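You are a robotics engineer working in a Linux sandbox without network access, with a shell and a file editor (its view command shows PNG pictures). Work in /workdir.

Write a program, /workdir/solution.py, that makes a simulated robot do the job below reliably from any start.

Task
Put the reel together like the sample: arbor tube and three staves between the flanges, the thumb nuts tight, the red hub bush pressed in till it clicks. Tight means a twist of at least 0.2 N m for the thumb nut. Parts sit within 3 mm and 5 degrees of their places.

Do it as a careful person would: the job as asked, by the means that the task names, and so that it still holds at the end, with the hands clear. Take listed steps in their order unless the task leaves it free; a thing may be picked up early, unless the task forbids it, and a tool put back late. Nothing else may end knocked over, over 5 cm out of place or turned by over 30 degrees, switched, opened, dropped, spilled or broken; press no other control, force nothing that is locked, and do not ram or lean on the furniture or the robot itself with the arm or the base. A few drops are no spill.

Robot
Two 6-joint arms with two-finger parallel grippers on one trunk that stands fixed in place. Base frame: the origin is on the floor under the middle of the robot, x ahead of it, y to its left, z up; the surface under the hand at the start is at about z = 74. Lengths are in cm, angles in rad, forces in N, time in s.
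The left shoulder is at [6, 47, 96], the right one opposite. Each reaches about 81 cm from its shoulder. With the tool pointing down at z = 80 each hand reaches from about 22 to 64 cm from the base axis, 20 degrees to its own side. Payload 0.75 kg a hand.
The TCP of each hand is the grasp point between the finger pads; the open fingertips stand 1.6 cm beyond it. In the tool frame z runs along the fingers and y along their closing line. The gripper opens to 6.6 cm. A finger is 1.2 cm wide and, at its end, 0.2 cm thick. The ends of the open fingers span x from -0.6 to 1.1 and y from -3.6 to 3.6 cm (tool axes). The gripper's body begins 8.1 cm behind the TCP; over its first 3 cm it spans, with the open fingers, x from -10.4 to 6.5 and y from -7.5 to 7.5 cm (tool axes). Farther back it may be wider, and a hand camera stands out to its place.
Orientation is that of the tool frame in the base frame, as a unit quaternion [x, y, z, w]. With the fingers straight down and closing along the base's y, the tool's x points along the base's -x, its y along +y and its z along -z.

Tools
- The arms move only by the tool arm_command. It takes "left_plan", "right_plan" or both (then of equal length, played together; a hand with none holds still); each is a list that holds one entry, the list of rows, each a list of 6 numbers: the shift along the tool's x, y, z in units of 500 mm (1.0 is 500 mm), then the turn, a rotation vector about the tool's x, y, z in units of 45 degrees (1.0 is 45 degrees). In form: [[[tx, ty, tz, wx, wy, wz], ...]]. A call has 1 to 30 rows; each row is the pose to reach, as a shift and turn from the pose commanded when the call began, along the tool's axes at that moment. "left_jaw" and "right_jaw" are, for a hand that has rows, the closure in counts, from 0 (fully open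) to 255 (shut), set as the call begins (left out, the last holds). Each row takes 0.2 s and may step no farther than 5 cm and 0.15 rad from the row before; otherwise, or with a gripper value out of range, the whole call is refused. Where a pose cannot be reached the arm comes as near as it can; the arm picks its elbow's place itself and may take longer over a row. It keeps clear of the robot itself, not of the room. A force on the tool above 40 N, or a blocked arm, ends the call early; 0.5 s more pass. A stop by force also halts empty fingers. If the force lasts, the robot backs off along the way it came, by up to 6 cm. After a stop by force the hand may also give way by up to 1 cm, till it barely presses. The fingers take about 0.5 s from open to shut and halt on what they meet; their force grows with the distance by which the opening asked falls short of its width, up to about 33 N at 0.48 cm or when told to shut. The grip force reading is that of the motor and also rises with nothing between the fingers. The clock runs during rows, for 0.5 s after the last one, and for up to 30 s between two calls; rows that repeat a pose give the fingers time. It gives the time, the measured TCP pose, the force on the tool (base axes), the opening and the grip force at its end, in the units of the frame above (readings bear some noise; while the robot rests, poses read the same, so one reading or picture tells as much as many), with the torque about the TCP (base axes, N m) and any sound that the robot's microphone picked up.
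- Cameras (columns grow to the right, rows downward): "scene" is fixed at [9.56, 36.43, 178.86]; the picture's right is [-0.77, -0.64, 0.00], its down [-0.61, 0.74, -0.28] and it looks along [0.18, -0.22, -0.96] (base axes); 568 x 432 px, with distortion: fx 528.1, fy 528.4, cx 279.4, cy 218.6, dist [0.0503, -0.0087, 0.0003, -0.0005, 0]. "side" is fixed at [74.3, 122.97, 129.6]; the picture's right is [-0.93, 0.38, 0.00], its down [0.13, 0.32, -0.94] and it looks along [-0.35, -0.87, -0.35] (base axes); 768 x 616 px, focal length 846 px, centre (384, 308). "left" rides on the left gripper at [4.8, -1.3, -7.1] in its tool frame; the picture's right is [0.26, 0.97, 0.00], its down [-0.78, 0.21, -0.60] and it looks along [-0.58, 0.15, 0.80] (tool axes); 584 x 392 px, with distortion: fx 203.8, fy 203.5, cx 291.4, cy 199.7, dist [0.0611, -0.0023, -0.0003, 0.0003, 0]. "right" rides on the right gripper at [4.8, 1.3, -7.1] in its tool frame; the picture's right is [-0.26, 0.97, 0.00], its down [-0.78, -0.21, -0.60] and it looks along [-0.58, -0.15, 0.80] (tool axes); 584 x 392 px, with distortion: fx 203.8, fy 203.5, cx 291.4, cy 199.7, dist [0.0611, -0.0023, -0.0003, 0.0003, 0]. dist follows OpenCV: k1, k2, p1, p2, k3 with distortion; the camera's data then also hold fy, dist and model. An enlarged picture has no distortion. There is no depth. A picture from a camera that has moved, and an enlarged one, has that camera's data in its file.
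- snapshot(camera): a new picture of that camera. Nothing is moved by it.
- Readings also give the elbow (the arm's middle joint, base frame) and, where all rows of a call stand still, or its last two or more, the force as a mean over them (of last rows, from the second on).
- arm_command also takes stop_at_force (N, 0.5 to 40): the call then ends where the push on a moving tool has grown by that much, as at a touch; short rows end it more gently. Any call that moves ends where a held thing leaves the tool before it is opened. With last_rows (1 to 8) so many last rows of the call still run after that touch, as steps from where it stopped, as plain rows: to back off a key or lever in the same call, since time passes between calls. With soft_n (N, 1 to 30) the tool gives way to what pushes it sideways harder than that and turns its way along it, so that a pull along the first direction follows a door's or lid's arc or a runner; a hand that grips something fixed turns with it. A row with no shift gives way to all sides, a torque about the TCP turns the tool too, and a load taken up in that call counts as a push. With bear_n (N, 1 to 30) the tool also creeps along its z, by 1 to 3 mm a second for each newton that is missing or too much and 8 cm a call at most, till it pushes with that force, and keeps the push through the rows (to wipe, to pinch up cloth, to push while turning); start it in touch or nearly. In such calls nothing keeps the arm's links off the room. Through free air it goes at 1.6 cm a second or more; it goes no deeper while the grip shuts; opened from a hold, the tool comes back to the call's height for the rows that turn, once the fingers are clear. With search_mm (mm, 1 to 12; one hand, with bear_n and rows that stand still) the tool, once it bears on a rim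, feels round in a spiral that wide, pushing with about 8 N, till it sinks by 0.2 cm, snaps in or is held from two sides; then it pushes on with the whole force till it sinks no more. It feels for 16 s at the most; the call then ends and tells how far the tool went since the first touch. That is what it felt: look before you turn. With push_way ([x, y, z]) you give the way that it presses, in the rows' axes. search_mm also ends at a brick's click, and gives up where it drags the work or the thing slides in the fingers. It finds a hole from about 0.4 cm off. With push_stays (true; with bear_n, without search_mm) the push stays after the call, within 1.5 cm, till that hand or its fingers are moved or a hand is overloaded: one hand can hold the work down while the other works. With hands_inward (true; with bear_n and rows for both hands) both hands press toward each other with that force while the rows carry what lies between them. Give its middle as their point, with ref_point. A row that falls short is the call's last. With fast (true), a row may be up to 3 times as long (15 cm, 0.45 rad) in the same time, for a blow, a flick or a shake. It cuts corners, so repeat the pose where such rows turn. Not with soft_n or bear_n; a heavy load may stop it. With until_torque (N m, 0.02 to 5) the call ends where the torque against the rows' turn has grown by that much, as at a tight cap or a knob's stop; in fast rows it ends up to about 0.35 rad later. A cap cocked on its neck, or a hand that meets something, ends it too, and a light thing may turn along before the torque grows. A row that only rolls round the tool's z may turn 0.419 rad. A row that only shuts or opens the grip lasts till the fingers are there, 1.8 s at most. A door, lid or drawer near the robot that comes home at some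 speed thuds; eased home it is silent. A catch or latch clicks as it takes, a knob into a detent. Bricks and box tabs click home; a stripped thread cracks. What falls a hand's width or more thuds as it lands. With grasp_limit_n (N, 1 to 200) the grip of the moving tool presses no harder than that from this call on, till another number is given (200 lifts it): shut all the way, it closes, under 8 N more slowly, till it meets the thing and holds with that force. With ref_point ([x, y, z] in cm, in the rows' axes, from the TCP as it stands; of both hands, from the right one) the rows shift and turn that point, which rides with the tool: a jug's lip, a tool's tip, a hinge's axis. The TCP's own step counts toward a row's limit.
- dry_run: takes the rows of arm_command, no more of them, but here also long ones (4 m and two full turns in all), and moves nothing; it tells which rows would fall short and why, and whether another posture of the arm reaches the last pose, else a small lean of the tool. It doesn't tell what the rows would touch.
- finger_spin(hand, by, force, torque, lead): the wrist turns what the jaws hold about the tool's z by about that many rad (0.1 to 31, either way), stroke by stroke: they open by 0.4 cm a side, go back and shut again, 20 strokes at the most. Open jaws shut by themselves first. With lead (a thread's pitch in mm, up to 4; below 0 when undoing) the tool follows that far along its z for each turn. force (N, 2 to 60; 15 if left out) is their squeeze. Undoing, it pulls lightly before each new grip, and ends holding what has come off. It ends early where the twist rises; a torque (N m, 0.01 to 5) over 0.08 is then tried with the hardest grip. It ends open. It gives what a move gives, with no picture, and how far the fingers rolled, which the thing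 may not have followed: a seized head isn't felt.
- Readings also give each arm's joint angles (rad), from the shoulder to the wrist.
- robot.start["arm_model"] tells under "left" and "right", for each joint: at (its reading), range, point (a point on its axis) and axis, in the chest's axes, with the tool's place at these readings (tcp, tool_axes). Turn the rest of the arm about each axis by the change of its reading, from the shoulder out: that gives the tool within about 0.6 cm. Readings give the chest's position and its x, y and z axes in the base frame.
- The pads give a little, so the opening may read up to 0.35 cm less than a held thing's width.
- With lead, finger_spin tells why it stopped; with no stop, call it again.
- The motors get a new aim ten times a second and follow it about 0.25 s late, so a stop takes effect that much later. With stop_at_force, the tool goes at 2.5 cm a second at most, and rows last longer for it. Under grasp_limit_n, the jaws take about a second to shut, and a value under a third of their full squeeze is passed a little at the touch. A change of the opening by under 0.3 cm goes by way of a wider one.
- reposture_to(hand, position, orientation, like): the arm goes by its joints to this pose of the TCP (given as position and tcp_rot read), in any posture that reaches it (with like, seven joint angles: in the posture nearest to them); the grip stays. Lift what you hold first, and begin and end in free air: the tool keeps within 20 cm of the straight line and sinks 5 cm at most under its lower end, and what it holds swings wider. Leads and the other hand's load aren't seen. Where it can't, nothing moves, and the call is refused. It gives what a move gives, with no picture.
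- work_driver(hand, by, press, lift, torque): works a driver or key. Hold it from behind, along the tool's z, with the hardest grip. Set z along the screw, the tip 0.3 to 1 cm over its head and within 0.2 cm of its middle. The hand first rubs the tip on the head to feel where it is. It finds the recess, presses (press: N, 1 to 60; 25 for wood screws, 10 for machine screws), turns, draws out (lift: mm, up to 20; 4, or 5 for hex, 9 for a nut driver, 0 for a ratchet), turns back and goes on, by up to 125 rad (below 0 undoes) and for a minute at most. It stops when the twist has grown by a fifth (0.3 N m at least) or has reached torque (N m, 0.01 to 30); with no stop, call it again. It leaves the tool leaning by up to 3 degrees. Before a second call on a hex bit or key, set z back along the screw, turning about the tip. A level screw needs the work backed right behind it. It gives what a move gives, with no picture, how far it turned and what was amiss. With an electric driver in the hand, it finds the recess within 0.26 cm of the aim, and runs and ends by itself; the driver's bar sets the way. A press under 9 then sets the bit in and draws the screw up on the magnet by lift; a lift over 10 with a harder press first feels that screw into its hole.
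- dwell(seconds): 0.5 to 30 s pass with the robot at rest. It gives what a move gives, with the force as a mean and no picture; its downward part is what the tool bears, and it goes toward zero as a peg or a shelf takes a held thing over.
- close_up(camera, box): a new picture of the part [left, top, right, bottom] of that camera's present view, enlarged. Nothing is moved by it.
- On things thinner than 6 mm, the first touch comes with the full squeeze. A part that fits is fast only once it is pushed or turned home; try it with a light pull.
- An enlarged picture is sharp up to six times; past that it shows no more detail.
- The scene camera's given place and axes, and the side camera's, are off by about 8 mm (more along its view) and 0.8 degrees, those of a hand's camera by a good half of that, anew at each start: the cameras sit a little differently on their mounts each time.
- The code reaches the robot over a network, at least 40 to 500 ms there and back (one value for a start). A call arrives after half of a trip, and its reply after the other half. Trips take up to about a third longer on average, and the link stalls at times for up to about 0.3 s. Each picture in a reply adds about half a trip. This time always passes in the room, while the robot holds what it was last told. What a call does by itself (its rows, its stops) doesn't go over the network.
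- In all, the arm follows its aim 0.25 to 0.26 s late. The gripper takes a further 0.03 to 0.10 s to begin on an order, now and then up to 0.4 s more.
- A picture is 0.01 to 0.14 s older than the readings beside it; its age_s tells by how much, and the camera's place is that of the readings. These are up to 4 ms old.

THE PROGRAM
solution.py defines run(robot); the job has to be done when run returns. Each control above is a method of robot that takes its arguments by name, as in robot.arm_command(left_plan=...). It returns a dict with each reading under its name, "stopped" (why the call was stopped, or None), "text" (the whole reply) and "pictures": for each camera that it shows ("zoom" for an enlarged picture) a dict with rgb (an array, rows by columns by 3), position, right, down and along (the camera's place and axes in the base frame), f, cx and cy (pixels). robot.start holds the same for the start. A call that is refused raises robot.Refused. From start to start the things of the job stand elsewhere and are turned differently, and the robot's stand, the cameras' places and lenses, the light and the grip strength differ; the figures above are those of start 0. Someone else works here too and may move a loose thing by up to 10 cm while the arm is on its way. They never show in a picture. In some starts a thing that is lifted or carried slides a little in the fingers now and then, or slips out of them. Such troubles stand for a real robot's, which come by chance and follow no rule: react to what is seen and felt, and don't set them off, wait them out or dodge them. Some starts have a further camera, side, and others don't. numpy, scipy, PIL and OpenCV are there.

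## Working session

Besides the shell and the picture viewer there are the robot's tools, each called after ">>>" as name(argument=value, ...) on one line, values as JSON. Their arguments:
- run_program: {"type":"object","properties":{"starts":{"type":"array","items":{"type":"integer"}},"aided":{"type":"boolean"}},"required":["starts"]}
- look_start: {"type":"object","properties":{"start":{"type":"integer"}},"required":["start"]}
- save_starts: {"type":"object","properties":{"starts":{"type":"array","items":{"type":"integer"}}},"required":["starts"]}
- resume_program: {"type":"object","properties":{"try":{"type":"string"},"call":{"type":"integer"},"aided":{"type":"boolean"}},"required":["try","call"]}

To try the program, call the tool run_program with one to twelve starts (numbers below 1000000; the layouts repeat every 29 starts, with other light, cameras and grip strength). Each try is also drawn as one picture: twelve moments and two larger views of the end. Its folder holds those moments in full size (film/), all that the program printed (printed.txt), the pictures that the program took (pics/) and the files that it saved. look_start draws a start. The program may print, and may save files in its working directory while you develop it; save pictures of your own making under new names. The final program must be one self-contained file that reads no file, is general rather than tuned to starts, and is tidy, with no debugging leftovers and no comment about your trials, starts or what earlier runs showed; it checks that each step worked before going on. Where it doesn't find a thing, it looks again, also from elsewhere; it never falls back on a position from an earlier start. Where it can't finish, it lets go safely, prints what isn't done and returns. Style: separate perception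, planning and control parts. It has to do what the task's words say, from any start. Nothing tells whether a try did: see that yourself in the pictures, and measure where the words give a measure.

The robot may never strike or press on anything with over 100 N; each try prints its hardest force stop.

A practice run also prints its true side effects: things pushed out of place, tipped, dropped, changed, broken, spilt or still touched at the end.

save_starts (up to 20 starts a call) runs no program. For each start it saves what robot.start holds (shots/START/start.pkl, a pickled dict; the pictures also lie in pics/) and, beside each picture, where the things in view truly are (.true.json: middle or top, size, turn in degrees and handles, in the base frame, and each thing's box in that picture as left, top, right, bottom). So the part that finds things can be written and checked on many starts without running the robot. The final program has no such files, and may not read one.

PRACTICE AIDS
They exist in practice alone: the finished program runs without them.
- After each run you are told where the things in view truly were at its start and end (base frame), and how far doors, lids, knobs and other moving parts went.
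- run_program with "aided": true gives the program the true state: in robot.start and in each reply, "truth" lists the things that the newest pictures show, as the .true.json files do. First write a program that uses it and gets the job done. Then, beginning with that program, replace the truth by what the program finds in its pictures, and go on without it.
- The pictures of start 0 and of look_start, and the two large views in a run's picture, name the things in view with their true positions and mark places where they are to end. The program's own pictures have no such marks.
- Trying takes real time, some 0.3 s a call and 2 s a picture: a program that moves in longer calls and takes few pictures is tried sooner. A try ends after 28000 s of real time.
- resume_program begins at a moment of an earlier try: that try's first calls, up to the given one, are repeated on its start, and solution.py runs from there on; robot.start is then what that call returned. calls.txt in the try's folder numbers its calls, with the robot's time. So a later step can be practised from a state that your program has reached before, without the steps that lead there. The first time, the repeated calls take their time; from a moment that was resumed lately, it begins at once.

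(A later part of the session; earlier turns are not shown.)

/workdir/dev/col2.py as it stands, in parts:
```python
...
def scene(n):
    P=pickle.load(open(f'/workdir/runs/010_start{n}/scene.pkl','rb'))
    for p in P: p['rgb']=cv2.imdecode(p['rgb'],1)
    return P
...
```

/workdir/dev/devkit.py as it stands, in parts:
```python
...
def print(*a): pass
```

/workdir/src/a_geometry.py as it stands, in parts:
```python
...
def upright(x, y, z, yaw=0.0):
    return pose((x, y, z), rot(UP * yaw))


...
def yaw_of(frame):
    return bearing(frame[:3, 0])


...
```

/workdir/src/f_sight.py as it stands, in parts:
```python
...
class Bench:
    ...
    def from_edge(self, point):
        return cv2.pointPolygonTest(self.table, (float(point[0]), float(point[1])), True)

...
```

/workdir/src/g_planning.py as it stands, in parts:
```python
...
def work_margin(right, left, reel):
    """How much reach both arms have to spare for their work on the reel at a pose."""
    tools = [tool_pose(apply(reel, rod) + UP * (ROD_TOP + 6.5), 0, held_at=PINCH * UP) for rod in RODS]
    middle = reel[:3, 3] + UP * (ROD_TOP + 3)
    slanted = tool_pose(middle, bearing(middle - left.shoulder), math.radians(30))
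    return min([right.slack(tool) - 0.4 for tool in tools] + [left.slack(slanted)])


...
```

>>> run_program(starts=[7,8,9,10,11,12,13,14,15,16,17,19])

```text
start 7: the program ran to its end; ended at 1323 s after 742 calls; force stops 3, the hardest at 45 N; side effects: none; picture: runs/028_start7/film.png
truly, at the start (base frame, cm): lower reel flange middle [51.2, 3.5, 78.6], turned -78.0 degrees; arbor tube middle [37.7, -16.1, 77.6], turned -65.0 degrees; upper reel flange middle [54.5, 32.6, 75.3], turned -79.0 degrees; barrel stave middle [48.0, -16.7, 77.0], turned -68.0 degrees; barrel stave middle [59.5, -25.7, 77.0], turned -85.0 degrees; barrel stave middle [45.4, -37.2, 77.0], turned -114.0 degrees; hub bush middle [33.2, 6.2, 75.2], turned -68.0 degrees; thumb nut middle [38.0, -24.6, 75.2], turned -118.0 degrees; thumb nut middle [38.8, -29.5, 75.2], turned -177.0 degrees; thumb nut middle [43.6, -27.6, 75.2], turned -85.0 degrees
truly, at the end (base frame, cm): lower reel flange middle [30.7, -14.4, 78.6], turned 43.0 degrees; arbor tube middle [30.7, -14.3, 78.0], turned 98.0 degrees; upper reel flange middle [30.7, -14.3, 82.1], turned 43.0 degrees; barrel stave middle [29.4, -18.8, 77.9], turned -106.0 degrees; barrel stave middle [35.2, -13.4, 77.9], turned 13.0 degrees; barrel stave middle [27.5, -11.1, 77.9], turned 134.0 degrees; hub bush middle [33.3, 6.3, 75.2], turned -67.0 degrees; thumb nut middle [27.3, -10.8, 83.6], turned -150.0 degrees; thumb nut middle [29.3, -19.2, 83.0], turned -79.0 degrees; thumb nut middle [33.8, -10.0, 83.1], turned -8.0 degrees

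start 8: the program ran to its end; ended at 1080 s after 576 calls; force stops 0; side effects: none; picture: runs/028_start8/film.png
truly, at the start (base frame, cm): lower reel flange middle [49.4, -2.5, 78.6], turned -90.0 degrees; arbor tube middle [31.4, -16.5, 77.6], turned 106.0 degrees; upper reel flange middle [46.4, 28.6, 75.3], turned -48.0 degrees; barrel stave middle [44.9, -21.3, 77.0], turned -108.0 degrees; barrel stave middle [60.1, -18.5, 77.0], turned -86.0 degrees; barrel stave middle [57.9, -37.8, 77.0], turned 123.0 degrees; hub bush middle [32.0, 1.1, 75.2], turned -102.0 degrees; thumb nut middle [44.3, -30.7, 75.2], turned -4.0 degrees; thumb nut middle [36.7, -31.3, 75.2], turned -70.0 degrees; thumb nut middle [38.3, -37.0, 75.2], turned 19.0 degrees
truly, at the end (base frame, cm): lower reel flange middle [36.0, -8.2, 78.6], turned -107.0 degrees; arbor tube middle [36.0, -8.1, 78.0], turned 105.0 degrees; upper reel flange middle [36.0, -8.2, 82.1], turned -107.0 degrees; barrel stave middle [40.5, -9.4, 77.9], turned -17.0 degrees; barrel stave middle [32.6, -11.3, 77.9], turned -137.0 degrees; barrel stave middle [35.0, -3.6, 77.9], turned 103.0 degrees; hub bush middle [36.0, -8.2, 83.3], turned -105.0 degrees; thumb nut middle [40.8, -9.6, 83.0], turned -20.0 degrees; thumb nut middle [32.4, -11.6, 83.0], turned -102.0 degrees; thumb nut middle [34.9, -3.3, 83.0], turned -41.0 degrees

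start 9: the program ran to its end; ended at 943 s after 512 calls; force stops 0; side effects: none; picture: runs/028_start9/film.png
truly, at the start (base frame, cm): lower reel flange middle [52.1, -6.6, 78.6], turned -107.0 degrees; arbor tube middle [34.1, -15.2, 77.6], turned -112.0 degrees; upper reel flange middle [49.8, 22.1, 75.3], turned -107.0 degrees; barrel stave middle [59.7, -27.5, 77.0], turned -88.0 degrees; barrel stave middle [59.5, -35.1, 77.0], turned -84.0 degrees; barrel stave middle [51.7, -50.3, 77.0], turned -12.0 degrees; hub bush middle [34.3, 3.1, 75.2], turned -117.0 degrees; thumb nut middle [37.3, -29.0, 75.2], turned -85.0 degrees; thumb nut middle [44.0, -30.2, 75.2], turned -73.0 degrees; thumb nut middle [39.6, -46.4, 75.2], turned -103.0 degrees
truly, at the end (base frame, cm): lower reel flange middle [38.7, -11.5, 78.6], turned -124.0 degrees; arbor tube middle [38.7, -11.6, 78.1], turned -117.0 degrees; upper reel flange middle [38.8, -11.5, 82.2], turned -124.0 degrees; barrel stave middle [39.0, -6.9, 77.9], turned 88.0 degrees; barrel stave middle [34.6, -13.5, 77.9], turned -153.0 degrees; barrel stave middle [42.6, -14.0, 77.9], turned -34.0 degrees; hub bush middle [38.8, -11.5, 83.3], turned -151.0 degrees; thumb nut middle [42.9, -14.3, 83.2], turned 105.0 degrees; thumb nut middle [39.1, -6.5, 83.2], turned -56.0 degrees; thumb nut middle [34.3, -13.7, 83.1], turned 46.0 degrees

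start 10: the program ran to its end; ended at 1757 s after 814 calls; force stops 0; side effects: none; picture: runs/028_start10/film.png
truly, at the start (base frame, cm): lower reel flange middle [53.3, -4.1, 78.6], turned -159.0 degrees; arbor tube middle [40.0, -25.5, 77.6], turned -87.0 degrees; upper reel flange middle [51.8, 27.0, 75.3], turned -48.0 degrees; barrel stave middle [49.7, -22.9, 77.0], turned -108.0 degrees; barrel stave middle [65.6, -28.3, 77.0], turned -137.0 degrees; barrel stave middle [57.9, -42.0, 77.0], turned -120.0 degrees; hub bush middle [31.5, 14.4, 75.2], turned -103.0 degrees; thumb nut middle [42.7, -33.6, 75.2], turned -97.0 degrees; thumb nut middle [34.5, -26.3, 75.2], turned -100.0 degrees; thumb nut middle [41.9, -40.1, 75.2], turned -55.0 degrees
truly, at the end (base frame, cm): lower reel flange middle [37.6, -10.9, 78.6], turned -159.0 degrees; arbor tube middle [37.6, -10.8, 78.0], turned -67.0 degrees; upper reel flange middle [37.6, -10.8, 82.1], turned -40.0 degrees; barrel stave middle [39.2, -15.1, 77.9], turned -70.0 degrees; barrel stave middle [33.0, -10.1, 77.9], turned 170.0 degrees; barrel stave middle [40.5, -7.4, 77.9], turned 50.0 degrees; hub bush middle [31.5, 14.4, 75.2], turned -103.0 degrees; thumb nut middle [41.1, -10.9, 83.0], turned 18.0 degrees; thumb nut middle [32.6, -10.0, 83.0], turned -125.0 degrees; thumb nut middle [39.3, -15.5, 83.0], turned -59.0 degrees

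start 11: the program ran to its end; ended at 1350 s after 687 calls; force stops 0; side effects: none; picture: runs/028_start11/film.png
truly, at the start (base frame, cm): lower reel flange middle [38.4, -5.1, 78.6], turned -96.0 degrees; arbor tube middle [27.3, -22.3, 77.6], turned -100.0 degrees; upper reel flange middle [37.4, 26.3, 75.3], turned -101.0 degrees; barrel stave middle [40.9, -20.9, 77.0], turned -103.0 degrees; barrel stave middle [54.4, -18.5, 77.0], turned 23.0 degrees; barrel stave middle [48.4, -34.2, 77.0], turned 45.0 degrees; hub bush middle [24.0, 10.9, 75.2], turned -95.0 degrees; thumb nut middle [23.7, -27.6, 75.2], turned -113.0 degrees; thumb nut middle [27.3, -35.2, 75.2], turned -91.0 degrees; thumb nut middle [33.4, -31.4, 75.2], turned -104.0 degrees
truly, at the end (base frame, cm): lower reel flange middle [38.7, -6.6, 78.6], turned -100.0 degrees; arbor tube middle [38.7, -6.6, 78.1], turned -94.0 degrees; upper reel flange middle [38.7, -6.6, 82.1], turned -100.0 degrees; barrel stave middle [43.3, -7.4, 77.9], turned -11.0 degrees; barrel stave middle [35.7, -10.0, 77.9], turned -131.0 degrees; barrel stave middle [37.1, -2.2, 77.9], turned 110.0 degrees; hub bush middle [24.0, 10.9, 75.2], turned -95.0 degrees; thumb nut middle [35.4, -10.4, 83.0], turned -140.0 degrees; thumb nut middle [37.0, -1.9, 83.0], turned -102.0 degrees; thumb nut middle [43.6, -7.5, 83.0], turned -117.0 degrees

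start 12: the program ran to its end; ended at 1145 s after 614 calls; force stops 0; side effects: none; picture: runs/028_start12/film.png
truly, at the start (base frame, cm): lower reel flange middle [52.0, -0.6, 78.6], turned -94.0 degrees; arbor tube middle [37.0, -18.7, 77.6], turned -57.0 degrees; upper reel flange middle [50.8, 28.8, 75.3], turned -54.0 degrees; barrel stave middle [48.0, -16.7, 77.0], turned 97.0 degrees; barrel stave middle [62.6, -15.4, 77.0], turned -82.0 degrees; barrel stave middle [57.9, -33.5, 77.0], turned 112.0 degrees; hub bush middle [33.8, 21.4, 75.2], turned -75.0 degrees; thumb nut middle [44.3, -26.8, 75.2], turned -91.0 degrees; thumb nut middle [33.7, -27.6, 75.2], turned -97.0 degrees; thumb nut middle [41.2, -32.4, 75.2], turned -105.0 degrees
truly, at the end (base frame, cm): lower reel flange middle [37.1, -6.5, 78.6], turned -132.0 degrees; arbor tube middle [37.2, -6.5, 78.0], turned -55.0 degrees; upper reel flange middle [37.2, -6.5, 82.1], turned -132.0 degrees; barrel stave middle [38.1, -2.0, 77.9], turned 79.0 degrees; barrel stave middle [40.6, -9.6, 77.9], turned -42.0 degrees; barrel stave middle [32.8, -7.9, 77.9], turned -162.0 degrees; hub bush middle [37.2, -6.5, 83.3], turned -133.0 degrees; thumb nut middle [38.2, -1.6, 83.0], turned -106.0 degrees; thumb nut middle [32.4, -8.1, 83.0], turned -117.0 degrees; thumb nut middle [40.9, -9.9, 83.0], turned -106.0 degrees

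start 13: the program ran to its end; ended at 1035 s after 537 calls; force stops 0; side effects: none; picture: runs/028_start13/film.png
truly, at the start (base frame, cm): lower reel flange middle [54.7, -8.0, 78.6], turned -72.0 degrees; arbor tube middle [33.7, -23.2, 77.6], turned -123.0 degrees; upper reel flange middle [53.3, 18.8, 75.3], turned -80.0 degrees; barrel stave middle [48.3, -25.7, 77.0], turned 69.0 degrees; barrel stave middle [55.5, -33.9, 77.0], turned -93.0 degrees; barrel stave middle [42.1, -50.1, 77.0], turned -33.0 degrees; hub bush middle [33.5, -2.3, 75.2], turned -73.0 degrees; thumb nut middle [37.9, -29.8, 75.2], turned -97.0 degrees; thumb nut middle [40.8, -38.9, 75.2], turned -97.0 degrees; thumb nut middle [31.1, -44.0, 75.2], turned -112.0 degrees
truly, at the end (base frame, cm): lower reel flange middle [36.9, -11.4, 78.6], turned -66.0 degrees; arbor tube middle [36.8, -11.4, 78.0], turned -129.0 degrees; upper reel flange middle [36.9, -11.4, 82.1], turned -66.0 degrees; barrel stave middle [33.2, -8.7, 77.9], turned 144.0 degrees; barrel stave middle [41.1, -9.4, 77.9], turned 24.0 degrees; barrel stave middle [36.4, -15.9, 77.9], turned -95.0 degrees; hub bush middle [36.9, -11.4, 83.3], turned -107.0 degrees; thumb nut middle [36.4, -16.4, 83.0], turned -119.0 degrees; thumb nut middle [41.4, -9.3, 83.0], turned -102.0 degrees; thumb nut middle [32.8, -8.5, 83.0], turned -102.0 degrees

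start 14: the program ran to its end; ended at 754 s after 342 calls; force stops 0; side effects: none; picture: runs/028_start14/film.png
truly, at the start (base frame, cm): lower reel flange middle [51.6, 16.9, 78.6], turned -86.0 degrees; arbor tube middle [38.6, -4.2, 77.6], turned -95.0 degrees; upper reel flange middle [47.5, 40.9, 75.3], turned -84.0 degrees; barrel stave middle [54.8, -3.8, 77.0], turned -63.0 degrees; barrel stave middle [49.8, -17.1, 77.0], turned -78.0 degrees; barrel stave middle [59.5, -11.1, 77.0], turned -93.0 degrees; hub bush middle [35.1, 22.2, 75.2], turned -115.0 degrees; thumb nut middle [44.0, -0.2, 75.2], turned -57.0 degrees; thumb nut middle [31.5, -11.1, 75.2], turned -72.0 degrees; thumb nut middle [50.7, -31.2, 75.2], turned 16.0 degrees
truly, at the end (base frame, cm): lower reel flange middle [51.6, 16.9, 78.6], turned -86.0 degrees; arbor tube middle [38.6, -4.2, 77.6], turned -95.0 degrees; upper reel flange middle [47.5, 40.9, 75.3], turned -84.0 degrees; barrel stave middle [54.8, -3.8, 77.0], turned -63.0 degrees; barrel stave middle [49.8, -17.1, 77.0], turned -78.0 degrees; barrel stave middle [59.5, -11.1, 77.0], turned -93.0 degrees; hub bush middle [35.1, 22.2, 75.2], turned -115.0 degrees; thumb nut middle [44.0, -0.2, 75.2], turned -57.0 degrees; thumb nut middle [31.5, -11.1, 75.2], turned -72.0 degrees; thumb nut middle [50.7, -31.2, 75.2], turned 16.0 degrees

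start 15: the program ran to its end; ended at 1480 s after 751 calls; force stops 6, the hardest at 46 N; side effects: none; picture: runs/028_start15/film.png
truly, at the start (base frame, cm): lower reel flange middle [44.7, 8.8, 78.6], turned -92.0 degrees; arbor tube middle [36.0, -9.2, 77.6], turned 65.0 degrees; upper reel flange middle [47.5, 36.3, 75.3], turned -59.0 degrees; barrel stave middle [50.3, -7.7, 77.0], turned -91.0 degrees; barrel stave middle [46.6, -20.2, 77.0], turned -80.0 degrees; barrel stave middle [59.1, -22.4, 77.0], turned -45.0 degrees; hub bush middle [29.8, 23.7, 75.2], turned -92.0 degrees; thumb nut middle [29.7, -13.5, 75.2], turned -80.0 degrees; thumb nut middle [35.5, -21.6, 75.2], turned -91.0 degrees; thumb nut middle [45.3, -35.9, 75.2], turned -52.0 degrees
truly, at the end (base frame, cm): lower reel flange middle [28.5, -12.7, 78.6], turned 118.0 degrees; arbor tube middle [28.5, -12.7, 78.0], turned -57.0 degrees; upper reel flange middle [28.4, -12.7, 82.1], turned 118.0 degrees; barrel stave middle [32.4, -15.2, 77.9], turned -32.0 degrees; barrel stave middle [24.5, -14.9, 77.9], turned -152.0 degrees; barrel stave middle [28.6, -8.2, 77.9], turned 89.0 degrees; hub bush middle [29.8, 23.7, 75.2], turned -92.0 degrees; thumb nut middle [50.6, -30.6, 75.2], turned -120.0 degrees; thumb nut middle [28.6, -7.7, 83.0], turned 136.0 degrees; thumb nut middle [24.1, -15.1, 83.0], turned -24.0 degrees

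start 16: the program ran to its end; ended at 1431 s after 691 calls; force stops 0; side effects: none; picture: runs/028_start16/film.png
truly, at the start (base frame, cm): lower reel flange middle [52.2, 0.3, 78.6], turned -104.0 degrees; arbor tube middle [34.6, -10.9, 77.6], turned 108.0 degrees; upper reel flange middle [56.5, 29.4, 75.3], turned -62.0 degrees; barrel stave middle [62.4, -17.9, 77.0], turned -74.0 degrees; barrel stave middle [54.1, -25.6, 77.0], turned -99.0 degrees; barrel stave middle [49.1, -38.3, 77.0], turned -71.0 degrees; hub bush middle [32.6, 17.8, 75.2], turned -103.0 degrees; thumb nut middle [42.9, -19.4, 75.2], turned -93.0 degrees; thumb nut middle [38.2, -25.4, 75.2], turned -59.0 degrees; thumb nut middle [31.0, -35.9, 75.2], turned -36.0 degrees
truly, at the end (base frame, cm): lower reel flange middle [37.5, -5.8, 78.6], turned -118.0 degrees; arbor tube middle [37.5, -5.9, 78.0], turned 93.0 degrees; upper reel flange middle [37.6, -5.9, 82.1], turned -118.0 degrees; barrel stave middle [37.3, -1.3, 77.9], turned 93.0 degrees; barrel stave middle [33.6, -8.3, 77.9], turned -148.0 degrees; barrel stave middle [41.6, -8.0, 77.9], turned -28.0 degrees; hub bush middle [37.6, -5.9, 83.3], turned -85.0 degrees; thumb nut middle [33.2, -8.5, 83.0], turned -126.0 degrees; thumb nut middle [41.9, -8.2, 83.0], turned -87.0 degrees; thumb nut middle [37.2, -0.8, 83.0], turned -58.0 degrees

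start 17: the program ran to its end; ended at 1066 s after 613 calls; force stops 0; side effects: none; picture: runs/028_start17/film.png
truly, at the start (base frame, cm): lower reel flange middle [36.0, -2.1, 78.6], turned -94.0 degrees; arbor tube middle [37.7, -25.6, 77.6], turned -124.0 degrees; upper reel flange middle [45.3, 26.8, 75.3], turned -55.0 degrees; barrel stave middle [52.9, -19.1, 77.0], turned -74.0 degrees; barrel stave middle [48.0, -28.9, 77.0], turned 54.0 degrees; barrel stave middle [48.7, -41.6, 77.0], turned -118.0 degrees; hub bush middle [27.5, 17.1, 75.2], turned -94.0 degrees; thumb nut middle [25.2, -22.9, 75.2], turned -102.0 degrees; thumb nut middle [28.6, -32.9, 75.2], turned -127.0 degrees; thumb nut middle [25.6, -42.4, 75.2], turned 1.0 degrees
truly, at the end (base frame, cm): lower reel flange middle [34.5, -5.2, 78.6], turned -97.0 degrees; arbor tube middle [34.6, -5.3, 78.1], turned -102.0 degrees; upper reel flange middle [34.5, -5.3, 82.1], turned -97.0 degrees; barrel stave middle [31.7, -8.8, 77.9], turned -127.0 degrees; barrel stave middle [32.8, -0.9, 77.9], turned 113.0 degrees; barrel stave middle [39.0, -5.8, 77.9], turned -8.0 degrees; hub bush middle [34.5, -5.3, 83.3], turned -102.0 degrees; thumb nut middle [39.5, -5.9, 83.0], turned -127.0 degrees; thumb nut middle [31.5, -9.2, 83.0], turned -130.0 degrees; thumb nut middle [32.6, -0.6, 83.0], turned 68.0 degrees

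start 19: the program ran to its end; ended at 138 s after 151 calls; force stops 0; side effects: none; picture: runs/028_start19/film.png
truly, at the start (base frame, cm): lower reel flange middle [51.0, 6.8, 78.6], turned -174.0 degrees; arbor tube middle [35.9, -9.7, 77.6], turned -75.0 degrees; upper reel flange middle [58.8, 37.5, 75.3], turned -98.0 degrees; barrel stave middle [58.3, -8.8, 77.0], turned -104.0 degrees; barrel stave middle [61.1, -21.1, 77.0], turned -68.0 degrees; barrel stave middle [46.8, -29.3, 77.0], turned -35.0 degrees; hub bush middle [42.0, 26.1, 75.2], turned -98.0 degrees; thumb nut middle [45.1, -15.4, 75.2], turned -64.0 degrees; thumb nut middle [38.3, -24.8, 75.2], turned -79.0 degrees; thumb nut middle [39.0, -32.1, 75.2], turned -167.0 degrees
truly, at the end (base frame, cm): lower reel flange middle [51.0, 6.8, 78.6], turned -174.0 degrees; arbor tube middle [35.9, -9.7, 77.6], turned -75.0 degrees; upper reel flange middle [58.8, 37.5, 75.3], turned -98.0 degrees; barrel stave middle [58.3, -8.8, 77.0], turned -104.0 degrees; barrel stave middle [61.1, -21.1, 77.0], turned -68.0 degrees; barrel stave middle [46.8, -29.3, 77.0], turned -35.0 degrees; hub bush middle [42.0, 26.1, 75.2], turned -98.0 degrees; thumb nut middle [45.1, -15.4, 75.2], turned -64.0 degrees; thumb nut middle [38.3, -24.8, 75.2], turned -79.0 degrees; thumb nut middle [39.0, -32.1, 75.2], turned -167.0 degrees
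```

```bash
cd /workdir; ./S 028
```

```text
/workdir/runs/028_start10
[810] TROUBLE the fingers missed the thumb nut
[814] RESULT ['fasten the thumb nut', 'fasten the thumb nut', 'fasten the thumb nut', 'fit the hub bush']
/workdir/runs/028_start11
[496] TROUBLE the left arm stopped in row 17 (left hand): the arm was blocked (arm near the robot's body)
[535] TROUBLE the fingers missed the hub bush
[545] TROUBLE the left arm stopped in row 16 (left hand): the arm was blocked (arm near the robot's body)
[584] TROUBLE the fingers missed the hub bush
[594] TROUBLE the left arm stopped in row 16 (left hand): the arm was blocked (arm near the robot's body)
[633] TROUBLE the fingers missed the hub bush
[643] TROUBLE the left arm stopped in row 16 (left hand): the arm was blocked (arm near the robot's body)
[682] TROUBLE the fingers missed the hub bush
[687] RESULT ['fit the hub bush']
/workdir/runs/028_start12
[609]  {'heard': 'snap'}
[614] RESULT []
/workdir/runs/028_start13
[532]  {'heard': 'snap'}
[537] RESULT []
/workdir/runs/028_start14
[45] TROUBLE the right camera does not make out the lower flange
[87] TROUBLE the right camera does not make out the lower flange
[129] TROUBLE the right camera does not make out the lower flange
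[171] TROUBLE the right camera does not make out the lower flange
[214] TROUBLE the right camera does not make out the lower flange
[257] TROUBLE the right camera does not make out the lower flange
[299] TROUBLE the right camera does not make out the lower flange
[341] TROUBLE the right camera does not make out the lower flange
[342] RESULT ['fit the arbor tube', 'fit the stave', 'fit the stave', 'fit the stave', 'fit the upper flange', 'fit the thumb nut', 'fit the thumb nut', 'fit the thumb nu
/workdir/runs/028_start15
[160] TROUBLE the stave is not where it was
[318] TROUBLE the reel is not where it was
[385] TROUBLE the right arm stopped in row 12 (right hand): the force on the tool passed its limit at 42 N (the readings are from after the stop)
[464] TROUBLE the right arm stopped in row 12 (right hand): the force on the tool passed its limit at 40 N (the readings are from after the stop)
[523] TROUBLE the right arm stopped in row 11 (right hand): the force on the tool passed its limit at 46 N (the readings are from after the stop)
[586] TROUBLE the right arm stopped in row 10 (right hand): the force on the tool passed its limit at 43 N (the readings are from after the stop)
[696] TROUBLE the right arm stopped in row 10 (right hand): the force on the tool passed its limit at 45 N (the readings are from after the stop)
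[740] TROUBLE the right arm stopped in row 7 (right hand): the force on the tool passed its limit at 46 N (the readings are from after the stop)
[751] RESULT ['fit the thumb nut', 'fit the thumb nut', 'fasten the thumb nut', 'fit the hub bush']
/workdir/runs/028_start16
[122] TROUBLE the right arm stopped in row 9 (right hand): the held thing left the tool
[461] TROUBLE the thumb nut is not where it was
[686]  {'heard': 'snap'}
[691] RESULT []
/workdir/runs/028_start17
[334] TROUBLE the thumb nut is not where it was
[380] TROUBLE the fingers missed the thumb nut
[607]  {'heard': 'snap'}
[613] RESULT []
/workdir/runs/028_start19
[60] TROUBLE there is no place where both arms reach the reel
[73] TROUBLE there is no place where both arms reach the reel
[86] TROUBLE there is no place where both arms reach the reel
[99] TROUBLE there is no place where both arms reach the reel
[112] TROUBLE there is no place where both arms reach the reel
[125] TROUBLE there is no place where both arms reach the reel
[138] TROUBLE there is no place where both arms reach the reel
[151] TROUBLE there is no place where both arms reach the reel
[151] RESULT ['fit the arbor tube', 'fit the stave', 'fit the stave', 'fit the stave', 'fit the upper flange', 'fit the thumb nut', 'fit the thumb nut', 'fit the thumb nu
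/workdir/runs/028_start7
[79] TROUBLE the stave is not where it was
[327] TROUBLE the reel is not where it was
[367] TROUBLE the reel is not where it was
[409] TROUBLE the right arm stopped in row 8 (right hand): the force on the tool passed its limit at 45 N (the readings are from after the stop)
[458] TROUBLE the right arm stopped in row 10 (right hand): the force on the tool passed its limit at 42 N (the readings are from after the stop)
[506] TROUBLE the right arm stopped in row 8 (right hand): the force on the tool passed its limit at 45 N (the readings are from after the stop)
[603] TROUBLE the reel is not where it was
[740] TROUBLE the thumb nut is not where it was
[742] RESULT ['fit the thumb nut', 'fasten the thumb nut', 'fasten the thumb nut', 'fit the hub bush']
/workdir/runs/028_start8
[571]  {'heard': 'snap'}
[576] RESULT []
/workdir/runs/028_start9
[507]  {'heard': 'snap'}
[512] RESULT []
```

```bash
cd /workdir && ./L runs/028_start9 | grep -E "stroke|STOP|TWISTS|seat thumb" | sed 's/arm_command stopped//; s/(right.*//' | cut -c1-90 | awk '/stroke/{printf "%s ", $3; next} {print}'; for k in 7 15 10; do echo; ./L runs/028_start$k | grep -E "runs|stroke|STOP|TWISTS|seat thumb|TROUBLE" | sed 's/arm_command stopped//; s/(right.*//' | cut -c1-90 | awk '/stroke/{printf "%s ", $3; next} {print}' | head -14; done
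```

```text
0.06 0.1 0.05 0.11 0.07 0.06 0.06 [296] STOP  in row 5 
[301] v76 seat thumb nut 0.90 [ 0.057 -0.04 0.148 0.01 0.005 0. ]
0.09 0.1 0.02 0.08 0.11 [350] STOP  in row 12 
[355] v91 seat thumb nut 0.93 [-0.019 0.149 0.106 -0.002 -0. 0. ]
0.1 0.09 0.11 0.07 [401] STOP  in row 19 
[406] v105 seat thumb nut 0.89 [ 0.094 0.11 0.104 -0.004 0.008 -0. ]
[428] TWISTS [0.18, 0.2, 0.2, 0.26, 0.25, 0.28, 0.29, 0.36, 0.41] 2.44
[452] TWISTS [0.27, 0.3, 0.36, 0.38, 0.35, 0.41, 0.42] 2.26
[469] TWISTS [0.42, 0.45] 2.29

runs/028_start7
[79] TROUBLE the stave is not where it was
0.02 0.06 0.08 0.08 0.07 0.08 0.08 [322] STOP  in row 19 
[327] TROUBLE the reel is not where it was
[342] v87 seat thumb nut 0.91 [ 0.017 -0.003 -0.047 0.011 0.001 0. ]
0.05 0.06 [367] TROUBLE the reel is not where it was
[409] STOP  in row 8 
[409] TROUBLE the right arm stopped in row 8 
[458] STOP  in row 10 
[458] TROUBLE the right arm stopped in row 10 
[479] v116 seat thumb nut 0.28 [-0.286 -0.133 0.069 0.001 -0.002 0. ]
[480] v118 seat thumb nut 0.91 [-0.11 0.019 -0.008 -0.008 -0.002 -0. ]
[506] STOP  in row 8 
[506] TROUBLE the right arm stopped in row 8 

runs/028_start15
[160] TROUBLE the stave is not where it was
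0.04 0.1 0.04 0.12 0.07 0.08 0.06 [313] STOP  in row 19 
[318] TROUBLE the reel is not where it was
[385] STOP  in row 12 
[385] TROUBLE the right arm stopped in row 12 
[464] STOP  in row 12 
[464] TROUBLE the right arm stopped in row 12 
[523] STOP  in row 11 
[523] TROUBLE the right arm stopped in row 11 
[586] STOP  in row 10 
[586] TROUBLE the right arm stopped in row 10 
0.02 0.1 0.06 0.07 0.06 0.09 0.04 [657] STOP  in row 12 
[662] v163 seat thumb nut 0.86 [-0.025 0.041 0.091 -0.001 -0. -0. ]

runs/028_start10
0.07 0.03 0.03 0.08 0.04 0.1 0.07 [282] STOP  in row 12 
[287] v80 seat thumb nut 0.86 [-0.042 -0.057 0.028 0.002 -0.004 0. ]
0.06 0.09 0.04 0.06 0.03 0.06 0.04 [338] STOP  in row 13 
[343] v97 seat thumb nut 0.90 [-0.049 0.018 0.069 0. -0.003 0. ]
0.03 0.04 0.01 0.02 0.02 0.04 0.02 0.03 0.0 0.04 0.1 0.04 [443] v131 seat thumb nut 0.90 [-0.096 -0.042 -0.053 -0.004 0.002 -0. ]
[464] TWISTS [0.1, 0.1, 0.11, 0.12, 0.09, 0.09, 0.07, 0.06, 0.1] 2.44
0.04 0.0 0.03 0.04 0.06 0.03 0.04 0.07 0.05 0.04 0.01 0.0 [525] v148 seat thumb nut 0.95 [ 0.118 0.009 -0.103 -0.003 -0. -0. ]
[549] TWISTS [0.11, 0.08, 0.1, 0.05, 0.12, 0.1, 0.14, 0.07, 0.05] 2.43
0.06 0.06 0.06 0.05 0.02 -0.01 0.02 0.04 0.05 0.05 0.05 0.03 [612] v165 seat thumb nut 0.91 [ 0.13 0.014 -0.092 -0.002 -0.003 -0. ]
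[634] TWISTS [0.1, 0.09, 0.1, 0.11, 0.08, 0.09, 0.09, 0.07, 0.08] 2.44
0.01 0.05 0.07 0.01 0.03 0.02 0.03 0.04 0.04 0.02 0.05 0.03 [692] v182 seat thumb nut 0.93 [ 0.012 -0.013 -0.104 -0.002 -0.002 -0. ]
[712] TWISTS [0.1, 0.05, 0.12, 0.11, 0.1, 0.07, 0.06, 0.09, 0.06] 2.48
0.04 0.01 0.01 0.03 0.02 0.0 0.03 0.05 0.04 0.03 0.01 0.04 [775] v199 seat thumb nut 0.91 [ 0.214 0. -0.14 -0.001 -0.003 -0. ]
```

```bash
cd /workdir && for d in runs/028*; do ./L $d | grep -E "seat upper" | sed "s|^|${d#runs/028_} |"; done; ./L runs/028_start9 | grep -E "seat stave|home|seen upper"; ./L runs/028_start7 | grep -B6 -m1 "TROUBLE the reel"; ./L runs/028_start15 | grep -B3 -m1 "TROUBLE the reel"; ls runs/028_start9/film
```

```text
start10 [212] v55 seat upper flange 0.96 [ 0.064 -0.039 0.059 -0.002 0.005 -0.004]
start11 [214] v52 seat upper flange 0.94 [-0.153 0.008 -0.052 0. -0.003 -0.002]
start12 [226] v53 seat upper flange 0.95 [ 0.007 0.06 0.082 -0.001 -0.004 0.003]
start13 [229] v57 seat upper flange 0.92 [-0.067 -0.069 0.073 -0.002 0.005 -0.003]
start15 [260] v61 seat upper flange 0.93 [ 0.057 -0.077 0.091 -0.001 0. -0. ]
start16 [260] v64 seat upper flange 0.94 [ 0.047 0.01 -0.024 0.001 0.002 -0.001]
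start17 [196] v52 seat upper flange 0.96 [-0.016 -0.022 0.109 -0.001 -0. -0.005]
start7 [255] v64 seat upper flange 0.97 [ 0.12 -0.05 -0.014 0.001 0.002 -0.006]
start8 [264] v63 seat upper flange 0.94 [ 0.101 -0.112 0.013 0.005 0.002 -0.001]
start9 [237] v59 seat upper flange 0.95 [-0.124 -0.048 0.171 -0.012 -0.005 -0.004]
[126] home [-0.05 -0.12 0.14] [-0.5, -0.7, 0.3]
[154] home [-0.16 -0.03 0.03] [2.6, 2.4, 3.9]
[158] v31 seat stave 0.92 [-0.03 0.072 -0.068 -0.002 0. -0.002]
[178] home [-0.14 -0.08 0.02] [1.7, 2.0, 4.2]
[182] v41 seat stave 0.81 [-0.094 -0.055 -0.033 0.004 0.011 -0.002]
[203] home [-0.21 0.12 0.04] [-2.3, -2.5, 0.9]
[207] v51 seat stave 0.84 [ 0.005 0.11 0.011 -0.008 0.009 0.065]
[232] seen upper flange [ 0. -0.02 -0.96] [ 0.001 -0.001 0.002]
[233] home [-0.08 0.25 -0.25] [0.6, 0.0, -0.1]
[494] home [ 0.05 0.11 -0.17] [-3.8, 6.2, 0.0]
[317] stroke 0.08 2.44 [-1.4, -2.4, -0.1]
[319] v83 reel 0.86 [-0.017 -0.001 0.003 0. 0.005 -0.005] [0.79, 0.91, 0.0, 0.0, 0.0, 0.0, 0.94]
[319] centre [-0.18 -0.17 -0.05]
[322] STOP arm_command stopped in row 19 (right hand): the torque grew by the amount asked; the commanded pose is now the measured one
[323] sync right True [-0.02 -0.04 -0. -0. -0. 0. ]
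[327] v84 reel 0.25 [-0.067 -0.065 0.121 -0.001 0. -0.025] [0.17, 0.06, 0.0, 0.0, 0.0, 0.0, 0.9]
[327] TROUBLE the reel is not where it was
[313] STOP arm_command stopped in row 19 (right hand): the torque grew by the amount asked; the commanded pose is now the measured one
[314] sync right True [ 0. -0. 0. 0. 0. 0.]
[318] v77 reel 0.24 [ 0.327 -0.28 0.057 0. -0. -0.096] [0.14, 0.04, 0.0, 0.09, 0.0, 0.0, 0.95]
[318] TROUBLE the reel is not where it was
00_0s.png
01_43s.png
02_73s.png
03_109s.png
04_161s.png
05_222s.png
06_282s.png
07_405s.png
08_560s.png
09_733s.png
10_815s.png
11_943s.png
```

```bash
cd /workdir && ./L runs/028_start10 | awk -F'[][]' '$2>=338 && $2<=378' | cut -c1-140; ./V runs/028_start10 97 98 100 103
```

```text
[338] STOP arm_command stopped in row 13 (right hand): the torque grew by the amount asked; the commanded pose is now the measured one
[339] sync right True [-0. -0. -0. -0. -0. 0.]
[343] v96 reel 0.86 [ 0.155 0.13 0.011 0.001 0. -0.011] [0.69, 0.92, 0.68, 0.0, 0.0, 0.0, 0.93, 0.91]
[343] v97 seat thumb nut 0.90 [-0.049 0.018 0.069 0. -0.003 0. ]
[344] CHECKPOINT 4 False
[346] v98 refresh thumb nut 0.81 [ 0.2 -0.34 0.29 -0. -0. 0. ]
[349] v99 refresh thumb nut 0.89 [-0.01 0. 0.08 0. -0. -0. ]
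[350] grasp miss [ 0.05 -0.06 -0.04]
[351] width 2.5 2.55 21.5
[354] v100 grip 0.83 [-0.036 0.004 0.014 0. 0.002 0. ]
[354] v101 reel 0.82 [-0.119 0.129 -0.025 0. 0.001 0.001] [0.96, 0.85, 0.71, 0.0, 0.0, 0.0, 0.0, 0.84]
[357] v102 grip 0.83 [-0.011 -0.003 -0.003 0.001 -0.011 -0. ]
[357] v103 reel 0.86 [-0.008 -0.029 0.008 0.001 0.002 0.005] [0.97, 0.9, 0.79, 0.0, 0.0, 0.0, 0.0, 0.93]
[362] over [ 0. -0.05 -0.42]
[363] down [-0.01 -0.02 0.77] [-3.0, -1.1, -3.5]
[364] v104 grip 0.83 [-0.006 -0.004 0.039 0.002 -0.002 0. ]
[364] v105 reel 0.90 [-0.025 0.013 -0.008 0. 0.002 -0.156] [1.0, 0.94, 0.88, 0.0, 0.0, 0.0, 0.0, 0.0]
[364] seen thumb nut [-0.6 0.53 -0.77] [ 0.003 -0.002 0.154]
[366] v106 grip 0.82 [-0.01 -0.001 0. 0.002 -0.009 -0. ]
[366] v107 reel 0.89 [-0.056 -0.032 -0.014 -0. 0.002 -0.064] [0.97, 0.92, 0.86, 0.0, 0.0, 0.0, 0.0, 0.0]
[367] over [ 0.01 -0.03 -0.3 ]
[368] down [0.02 0.06 0.78] [-1.5, -1.4, -1.4]
[369] v108 grip 0.79 [ 0.007 0.004 -0.001 0.001 0.003 0. ]
[369] v109 reel 0.88 [ 0.053 -0.005 -0.007 -0.001 0.002 -0.167] [0.9, 0.93, 0.94, 0.0, 0.0, 0.0, 0.0, 0.0]
[369] seen thumb nut [-0.57 0.58 -0.77] [-0.001 0.003 0.167]
[371] v110 grip 0.80 [ 0.014 0.003 -0.026 0.001 0.001 0. ]
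[371] v111 reel 0.86 [-0.019 0.025 0.008 -0.001 0.002 -0.005] [0.95, 0.91, 0.89, 0.0, 0.0, 0.0, 0.0, 0.14]
[372] over [-0.05 0.02 -0.21]
[373] down [0.08 0.11 0.73] [-3.6, -1.5, -0.4]
[374] v112 grip 0.77 [-0.01 -0.006 0. 0.002 -0.004 0. ]
[374] v113 reel 0.88 [ 0.032 -0.002 0.024 -0.001 0.001 -0.124] [1.0, 0.94, 0.85, 0.0, 0.0, 0.0, 0.0, 0.55]
[374] seen thumb nut [-0.4 0.47 -0.72] [-0.002 0.001 0.124]
[376] v114 grip 0.77 [-0.001 -0.002 0.008 0.002 0.002 0. ]
[376] v115 reel 0.86 [-0.02 -0.025 -0.01 -0.002 0.002 -0. ] [1.0, 0.9, 0.84, 0.0, 0.0, 0.0, 0.0, 0.61]
```

View /workdir/view/a.png

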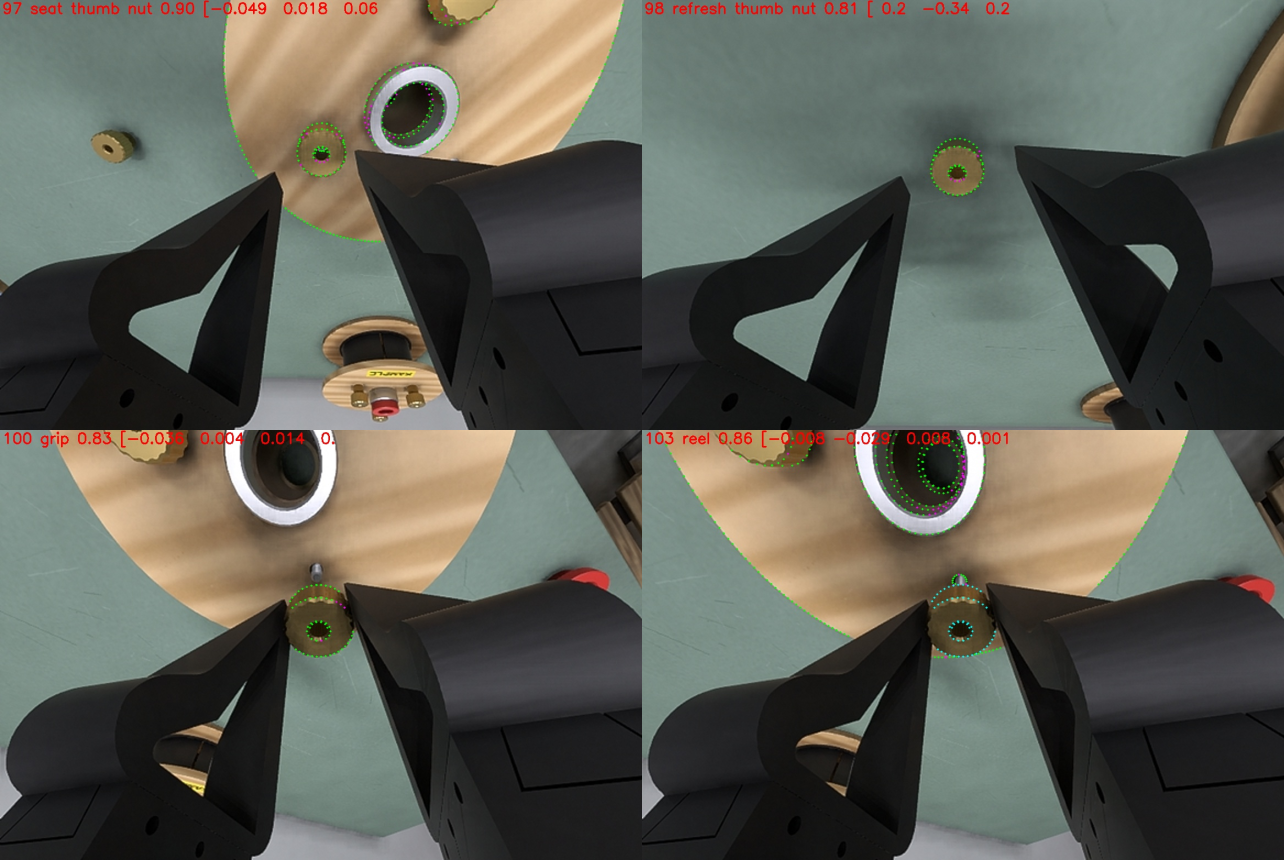

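```bash
cd /workdir && ./L runs/028_start11 | awk -F'[][]' '$2>=494 && $2<=535' | grep -v "find\|STOCK" | cut -c1-140; ./L runs/028_start14 | head -8; ./L runs/028_start19 | grep -E "left|right" | head -2; ./L runs/028_start17 | grep -B5 "TROUBLE the fingers"; cat > dev/ck.py <<'E'
import sys; sys.path+=['/workdir/dev']
from off import *
import i_job,pickle
from i_job import *
def load(f):
    class U(pickle.Unpickler):
        def persistent_load(s,k): return None if k=='robot' else getattr(i_job,k)
    return U(open(f,'rb')).load()
E
python - <<'E'
import sys; sys.path+=['dev']
from ck import *
j=load('runs/028_start19/ck_61.pkl'); print(j.bench.table.round().tolist()[::3], j.scene.offset)
for x in (34,38,42,46): print(x,[ (round(j.bench.from_edge((x,y)),1), round(work_margin(j.right.linkage,j.left.linkage,upright(x,y,74,yaw_of(j.bench.reel.pose))),1)) for y in (-14,-10,-6)])
print(j.right.linkage.shoulder)
E
```

```text
[494] CHECKPOINT 1 False
[496] STOP arm_command stopped in row 17 (left hand): the arm was blocked (arm near the robot's body); the commanded pose is now the measure
[496] EXTRA arm_command {'stops so far': 1}
[496] TROUBLE the left arm stopped in row 17 (left hand): the arm was blocked (arm near the robot's body); the commanded pose is now the mea
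[497] EXTRA dwell {'stops so far': 1}
[497] CHECKPOINT 1 True
[498] EXTRA arm_command {'stops so far': 1}
[499] EXTRA arm_command {'stops so far': 1}
[500] EXTRA reposture_to {'stops so far': 1}
[500] sync left True [ 0.03 -0.09 0.04 -0. -0. 0. ]
[501] EXTRA arm_command {'stops so far': 1}
[502] EXTRA arm_command {'stops so far': 1}
[504] v116 reel 0.92 [-0.234 -0.443 -1.043 0. -0.002 0.012] [0.91, 0.94, 0.8, 0.0, 0.0, 0.0, 0.95, 0.98, 0.95]
[506] EXTRA arm_command {'left hand out of reach, approached as far as the arm can': "row 16 (row 16: the arm would meet the robot's body; s
[507] v117 refresh hub bush 0.88 [-0.03 0.05 0.11 -0. -0. -0. ]
[508] EXTRA reposture_to {'stops so far': 1}
[508] sync left True [ 0.15 -0.08 0. 0. -0. 0. ]
[509] EXTRA arm_command {'left hand out of reach, approached as far as the arm can': "row 1 (row 1: the arm would meet the robot's body; sho
[510] EXTRA reposture_to {'stops so far': 1}
[510] sync left True [-0.03 0.05 -0.02 0. 0. -0. ]
[511] EXTRA arm_command {'left hand out of reach, approached as far as the arm can': "row 1 (row 1: the arm would meet the robot's body; sho
[512] EXTRA reposture_to {'stops so far': 1}
[512] sync left True [ 0.04 0.01 -0.01 0. -0. 0. ]
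[513] EXTRA arm_command {'left hand out of reach, approached as far as the arm can': "row 1 (row 1: the arm would meet the robot's body; sho
[514] EXTRA reposture_to {'stops so far': 1}
[514] sync left True [ 0.05 0.02 -0.02 0. -0. 0. ]
[515] EXTRA arm_command {'left hand out of reach, approached as far as the arm can': "row 1 (row 1: the arm would meet the robot's body; sho
[516] EXTRA reposture_to {'stops so far': 1}
[516] sync left True [-0.03 0.01 -0.01 0. 0. -0. ]
[517] EXTRA arm_command {'left hand out of reach, approached as far as the arm can': "row 1 (row 1: the arm would meet the robot's body; sho
[518] EXTRA reposture_to {'stops so far': 1}
[518] sync left True [-0.01 0.01 -0. 0. 0. -0. ]
[519] EXTRA arm_command {'left hand out of reach, approached as far as the arm can': "row 1 (row 1: the arm would meet the robot's body; sho
[520] EXTRA reposture_to {'stops so far': 1}
[520] sync left True [-0.01 0.01 -0.01 0. 0. -0. ]
[521] EXTRA arm_command {'left hand out of reach, approached as far as the arm can': "row 1 (row 1: the arm would meet the robot's body; sho
[522] v118 refresh hub bush 0.88 [ 0.01 -0.02 0.02 -0. -0. -0. ]
[523] sync left False [0. 0. 0. 0. 0. 0.]
[524] EXTRA arm_command {'left hand out of reach, approached as far as the arm can': "row 3 (row 3: the arm would meet the robot's body; sho
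[525] EXTRA reposture_to {'stops so far': 1}
[525] sync left True [ 0.08 -0.04 0.01 -0. -0. -0. ]
[526] EXTRA arm_command {'left hand out of reach, approached as far as the arm can': "row 1 (row 1: the arm would meet the robot's body; sho
[527] EXTRA reposture_to {'stops so far': 1}
[527] sync left True [-0.01 0.01 -0.01 0. 0. -0. ]
[528] EXTRA arm_command {'left hand out of reach, approached as far as the arm can': "row 1 (row 1: the arm would meet the robot's body; sho
[529] EXTRA reposture_to {'stops so far': 1}
[529] sync left True [0. 0. 0. 0. 0. 0.]
[530] EXTRA arm_command {'left hand out of reach, approached as far as the arm can': "row 1 (row 1: the arm would meet the robot's body; sho
[531] EXTRA reposture_to {'stops so far': 1}
[531] sync left True [ 0. 0.01 -0. 0. -0. 0. ]
[532] EXTRA arm_command {'left hand out of reach, approached as far as the arm can': "row 1 (row 1: the arm would meet the robot's body; sho
[533] EXTRA reposture_to {'stops so far': 1}
[533] sync left True [0. 0. 0. 0. 0. 0.]
[534] EXTRA arm_command {'left hand out of reach, approached as far as the arm can': "row 1 (row 1: the arm would meet the robot's body; sho
[534] grasp miss [ 0.03 0.05 -3.62]
[535] EXTRA arm_command {'stops so far': 1}
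[535] width 0.0 4.3 17.7
[535] TROUBLE the fingers missed the hub bush
runs/028_start14
[1] CHECKPOINT 9 False
[2] sync right True [-0. 0. 0.01 0. 0. -0. ]
[4] sync left True [-0.04 0.03 -0.01 0. 0. 0. ]
[7] find lower flange [52. 15. 75.] 0.96 0.0
[26] left 7 off [ 14. 3. 10. -37. 12. -17.] base [ 0.14 -0.15 0.46] rms [1. 1.3 1.2 3.2 1.8 0.7] mount [-0.136 0.267 0.305 -0.002 0.004 -0.001] [51.14 16.81 74.45]
[45] right 3 off [ 27. 8. -11. -83. -18. 4.] base [-0.49 -0.09 0.18] rms [2.4 0.9 0.8 0.3 1.4 1. ] mount [ 0.367 -0.157 -0.889 -0.001 -0. 0.006] [51.6 16.72 74.45]
[45] TROUBLE the right camera does not make out the lower flange
[2] sync right True [ 0. -0.04 0. -0. -0. -0. ]
[4] sync left True [-0.01 0.01 0.04 0. 0. -0. ]
[377] EXTRA arm_command {'right hand out of reach, approached as far as the arm can': "row 1 (row 1: the arm would meet the robot's body; short by 1.0 cm and 0.017 rad)"}
[378] sync right True [-0.02 -0. -0.04 0. 0. 0. ]
[379] EXTRA arm_command {'right hand out of reach, approached as far as the arm can': "row 1 (row 1: the arm would meet the robot's body; short by 0.6 cm and 0.017 rad)"}
[379] grasp miss [-0.65 -1.16 -1.53]
[380] width 0.0 2.6 17.8
[380] TROUBLE the fingers missed the thumb nut
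[[33.0, 67.0], [45.0, 67.0], [54.0, 67.0], [104.0, -21.0], [104.0, -27.0], [76.0, -52.0], [39.0, -53.0], [33.0, -52.0], [32.0, -50.0], [32.0, 1.0], [32.0, 62.0]] [0.063 0.318 0.   ]
34 [(2.4, 1.8), (2.4, 5.4), (2.4, 2.6)]
38 [(6.4, 0.1), (6.4, 3.2), (6.4, 0.2)]
42 [(10.4, -1.8), (10.4, 0.5), (10.4, -2.3)]
46 [(14.4, -3.9), (14.4, -2.3), (14.4, -5.0)]
[  6.001 -47.001  96.01 ]
```

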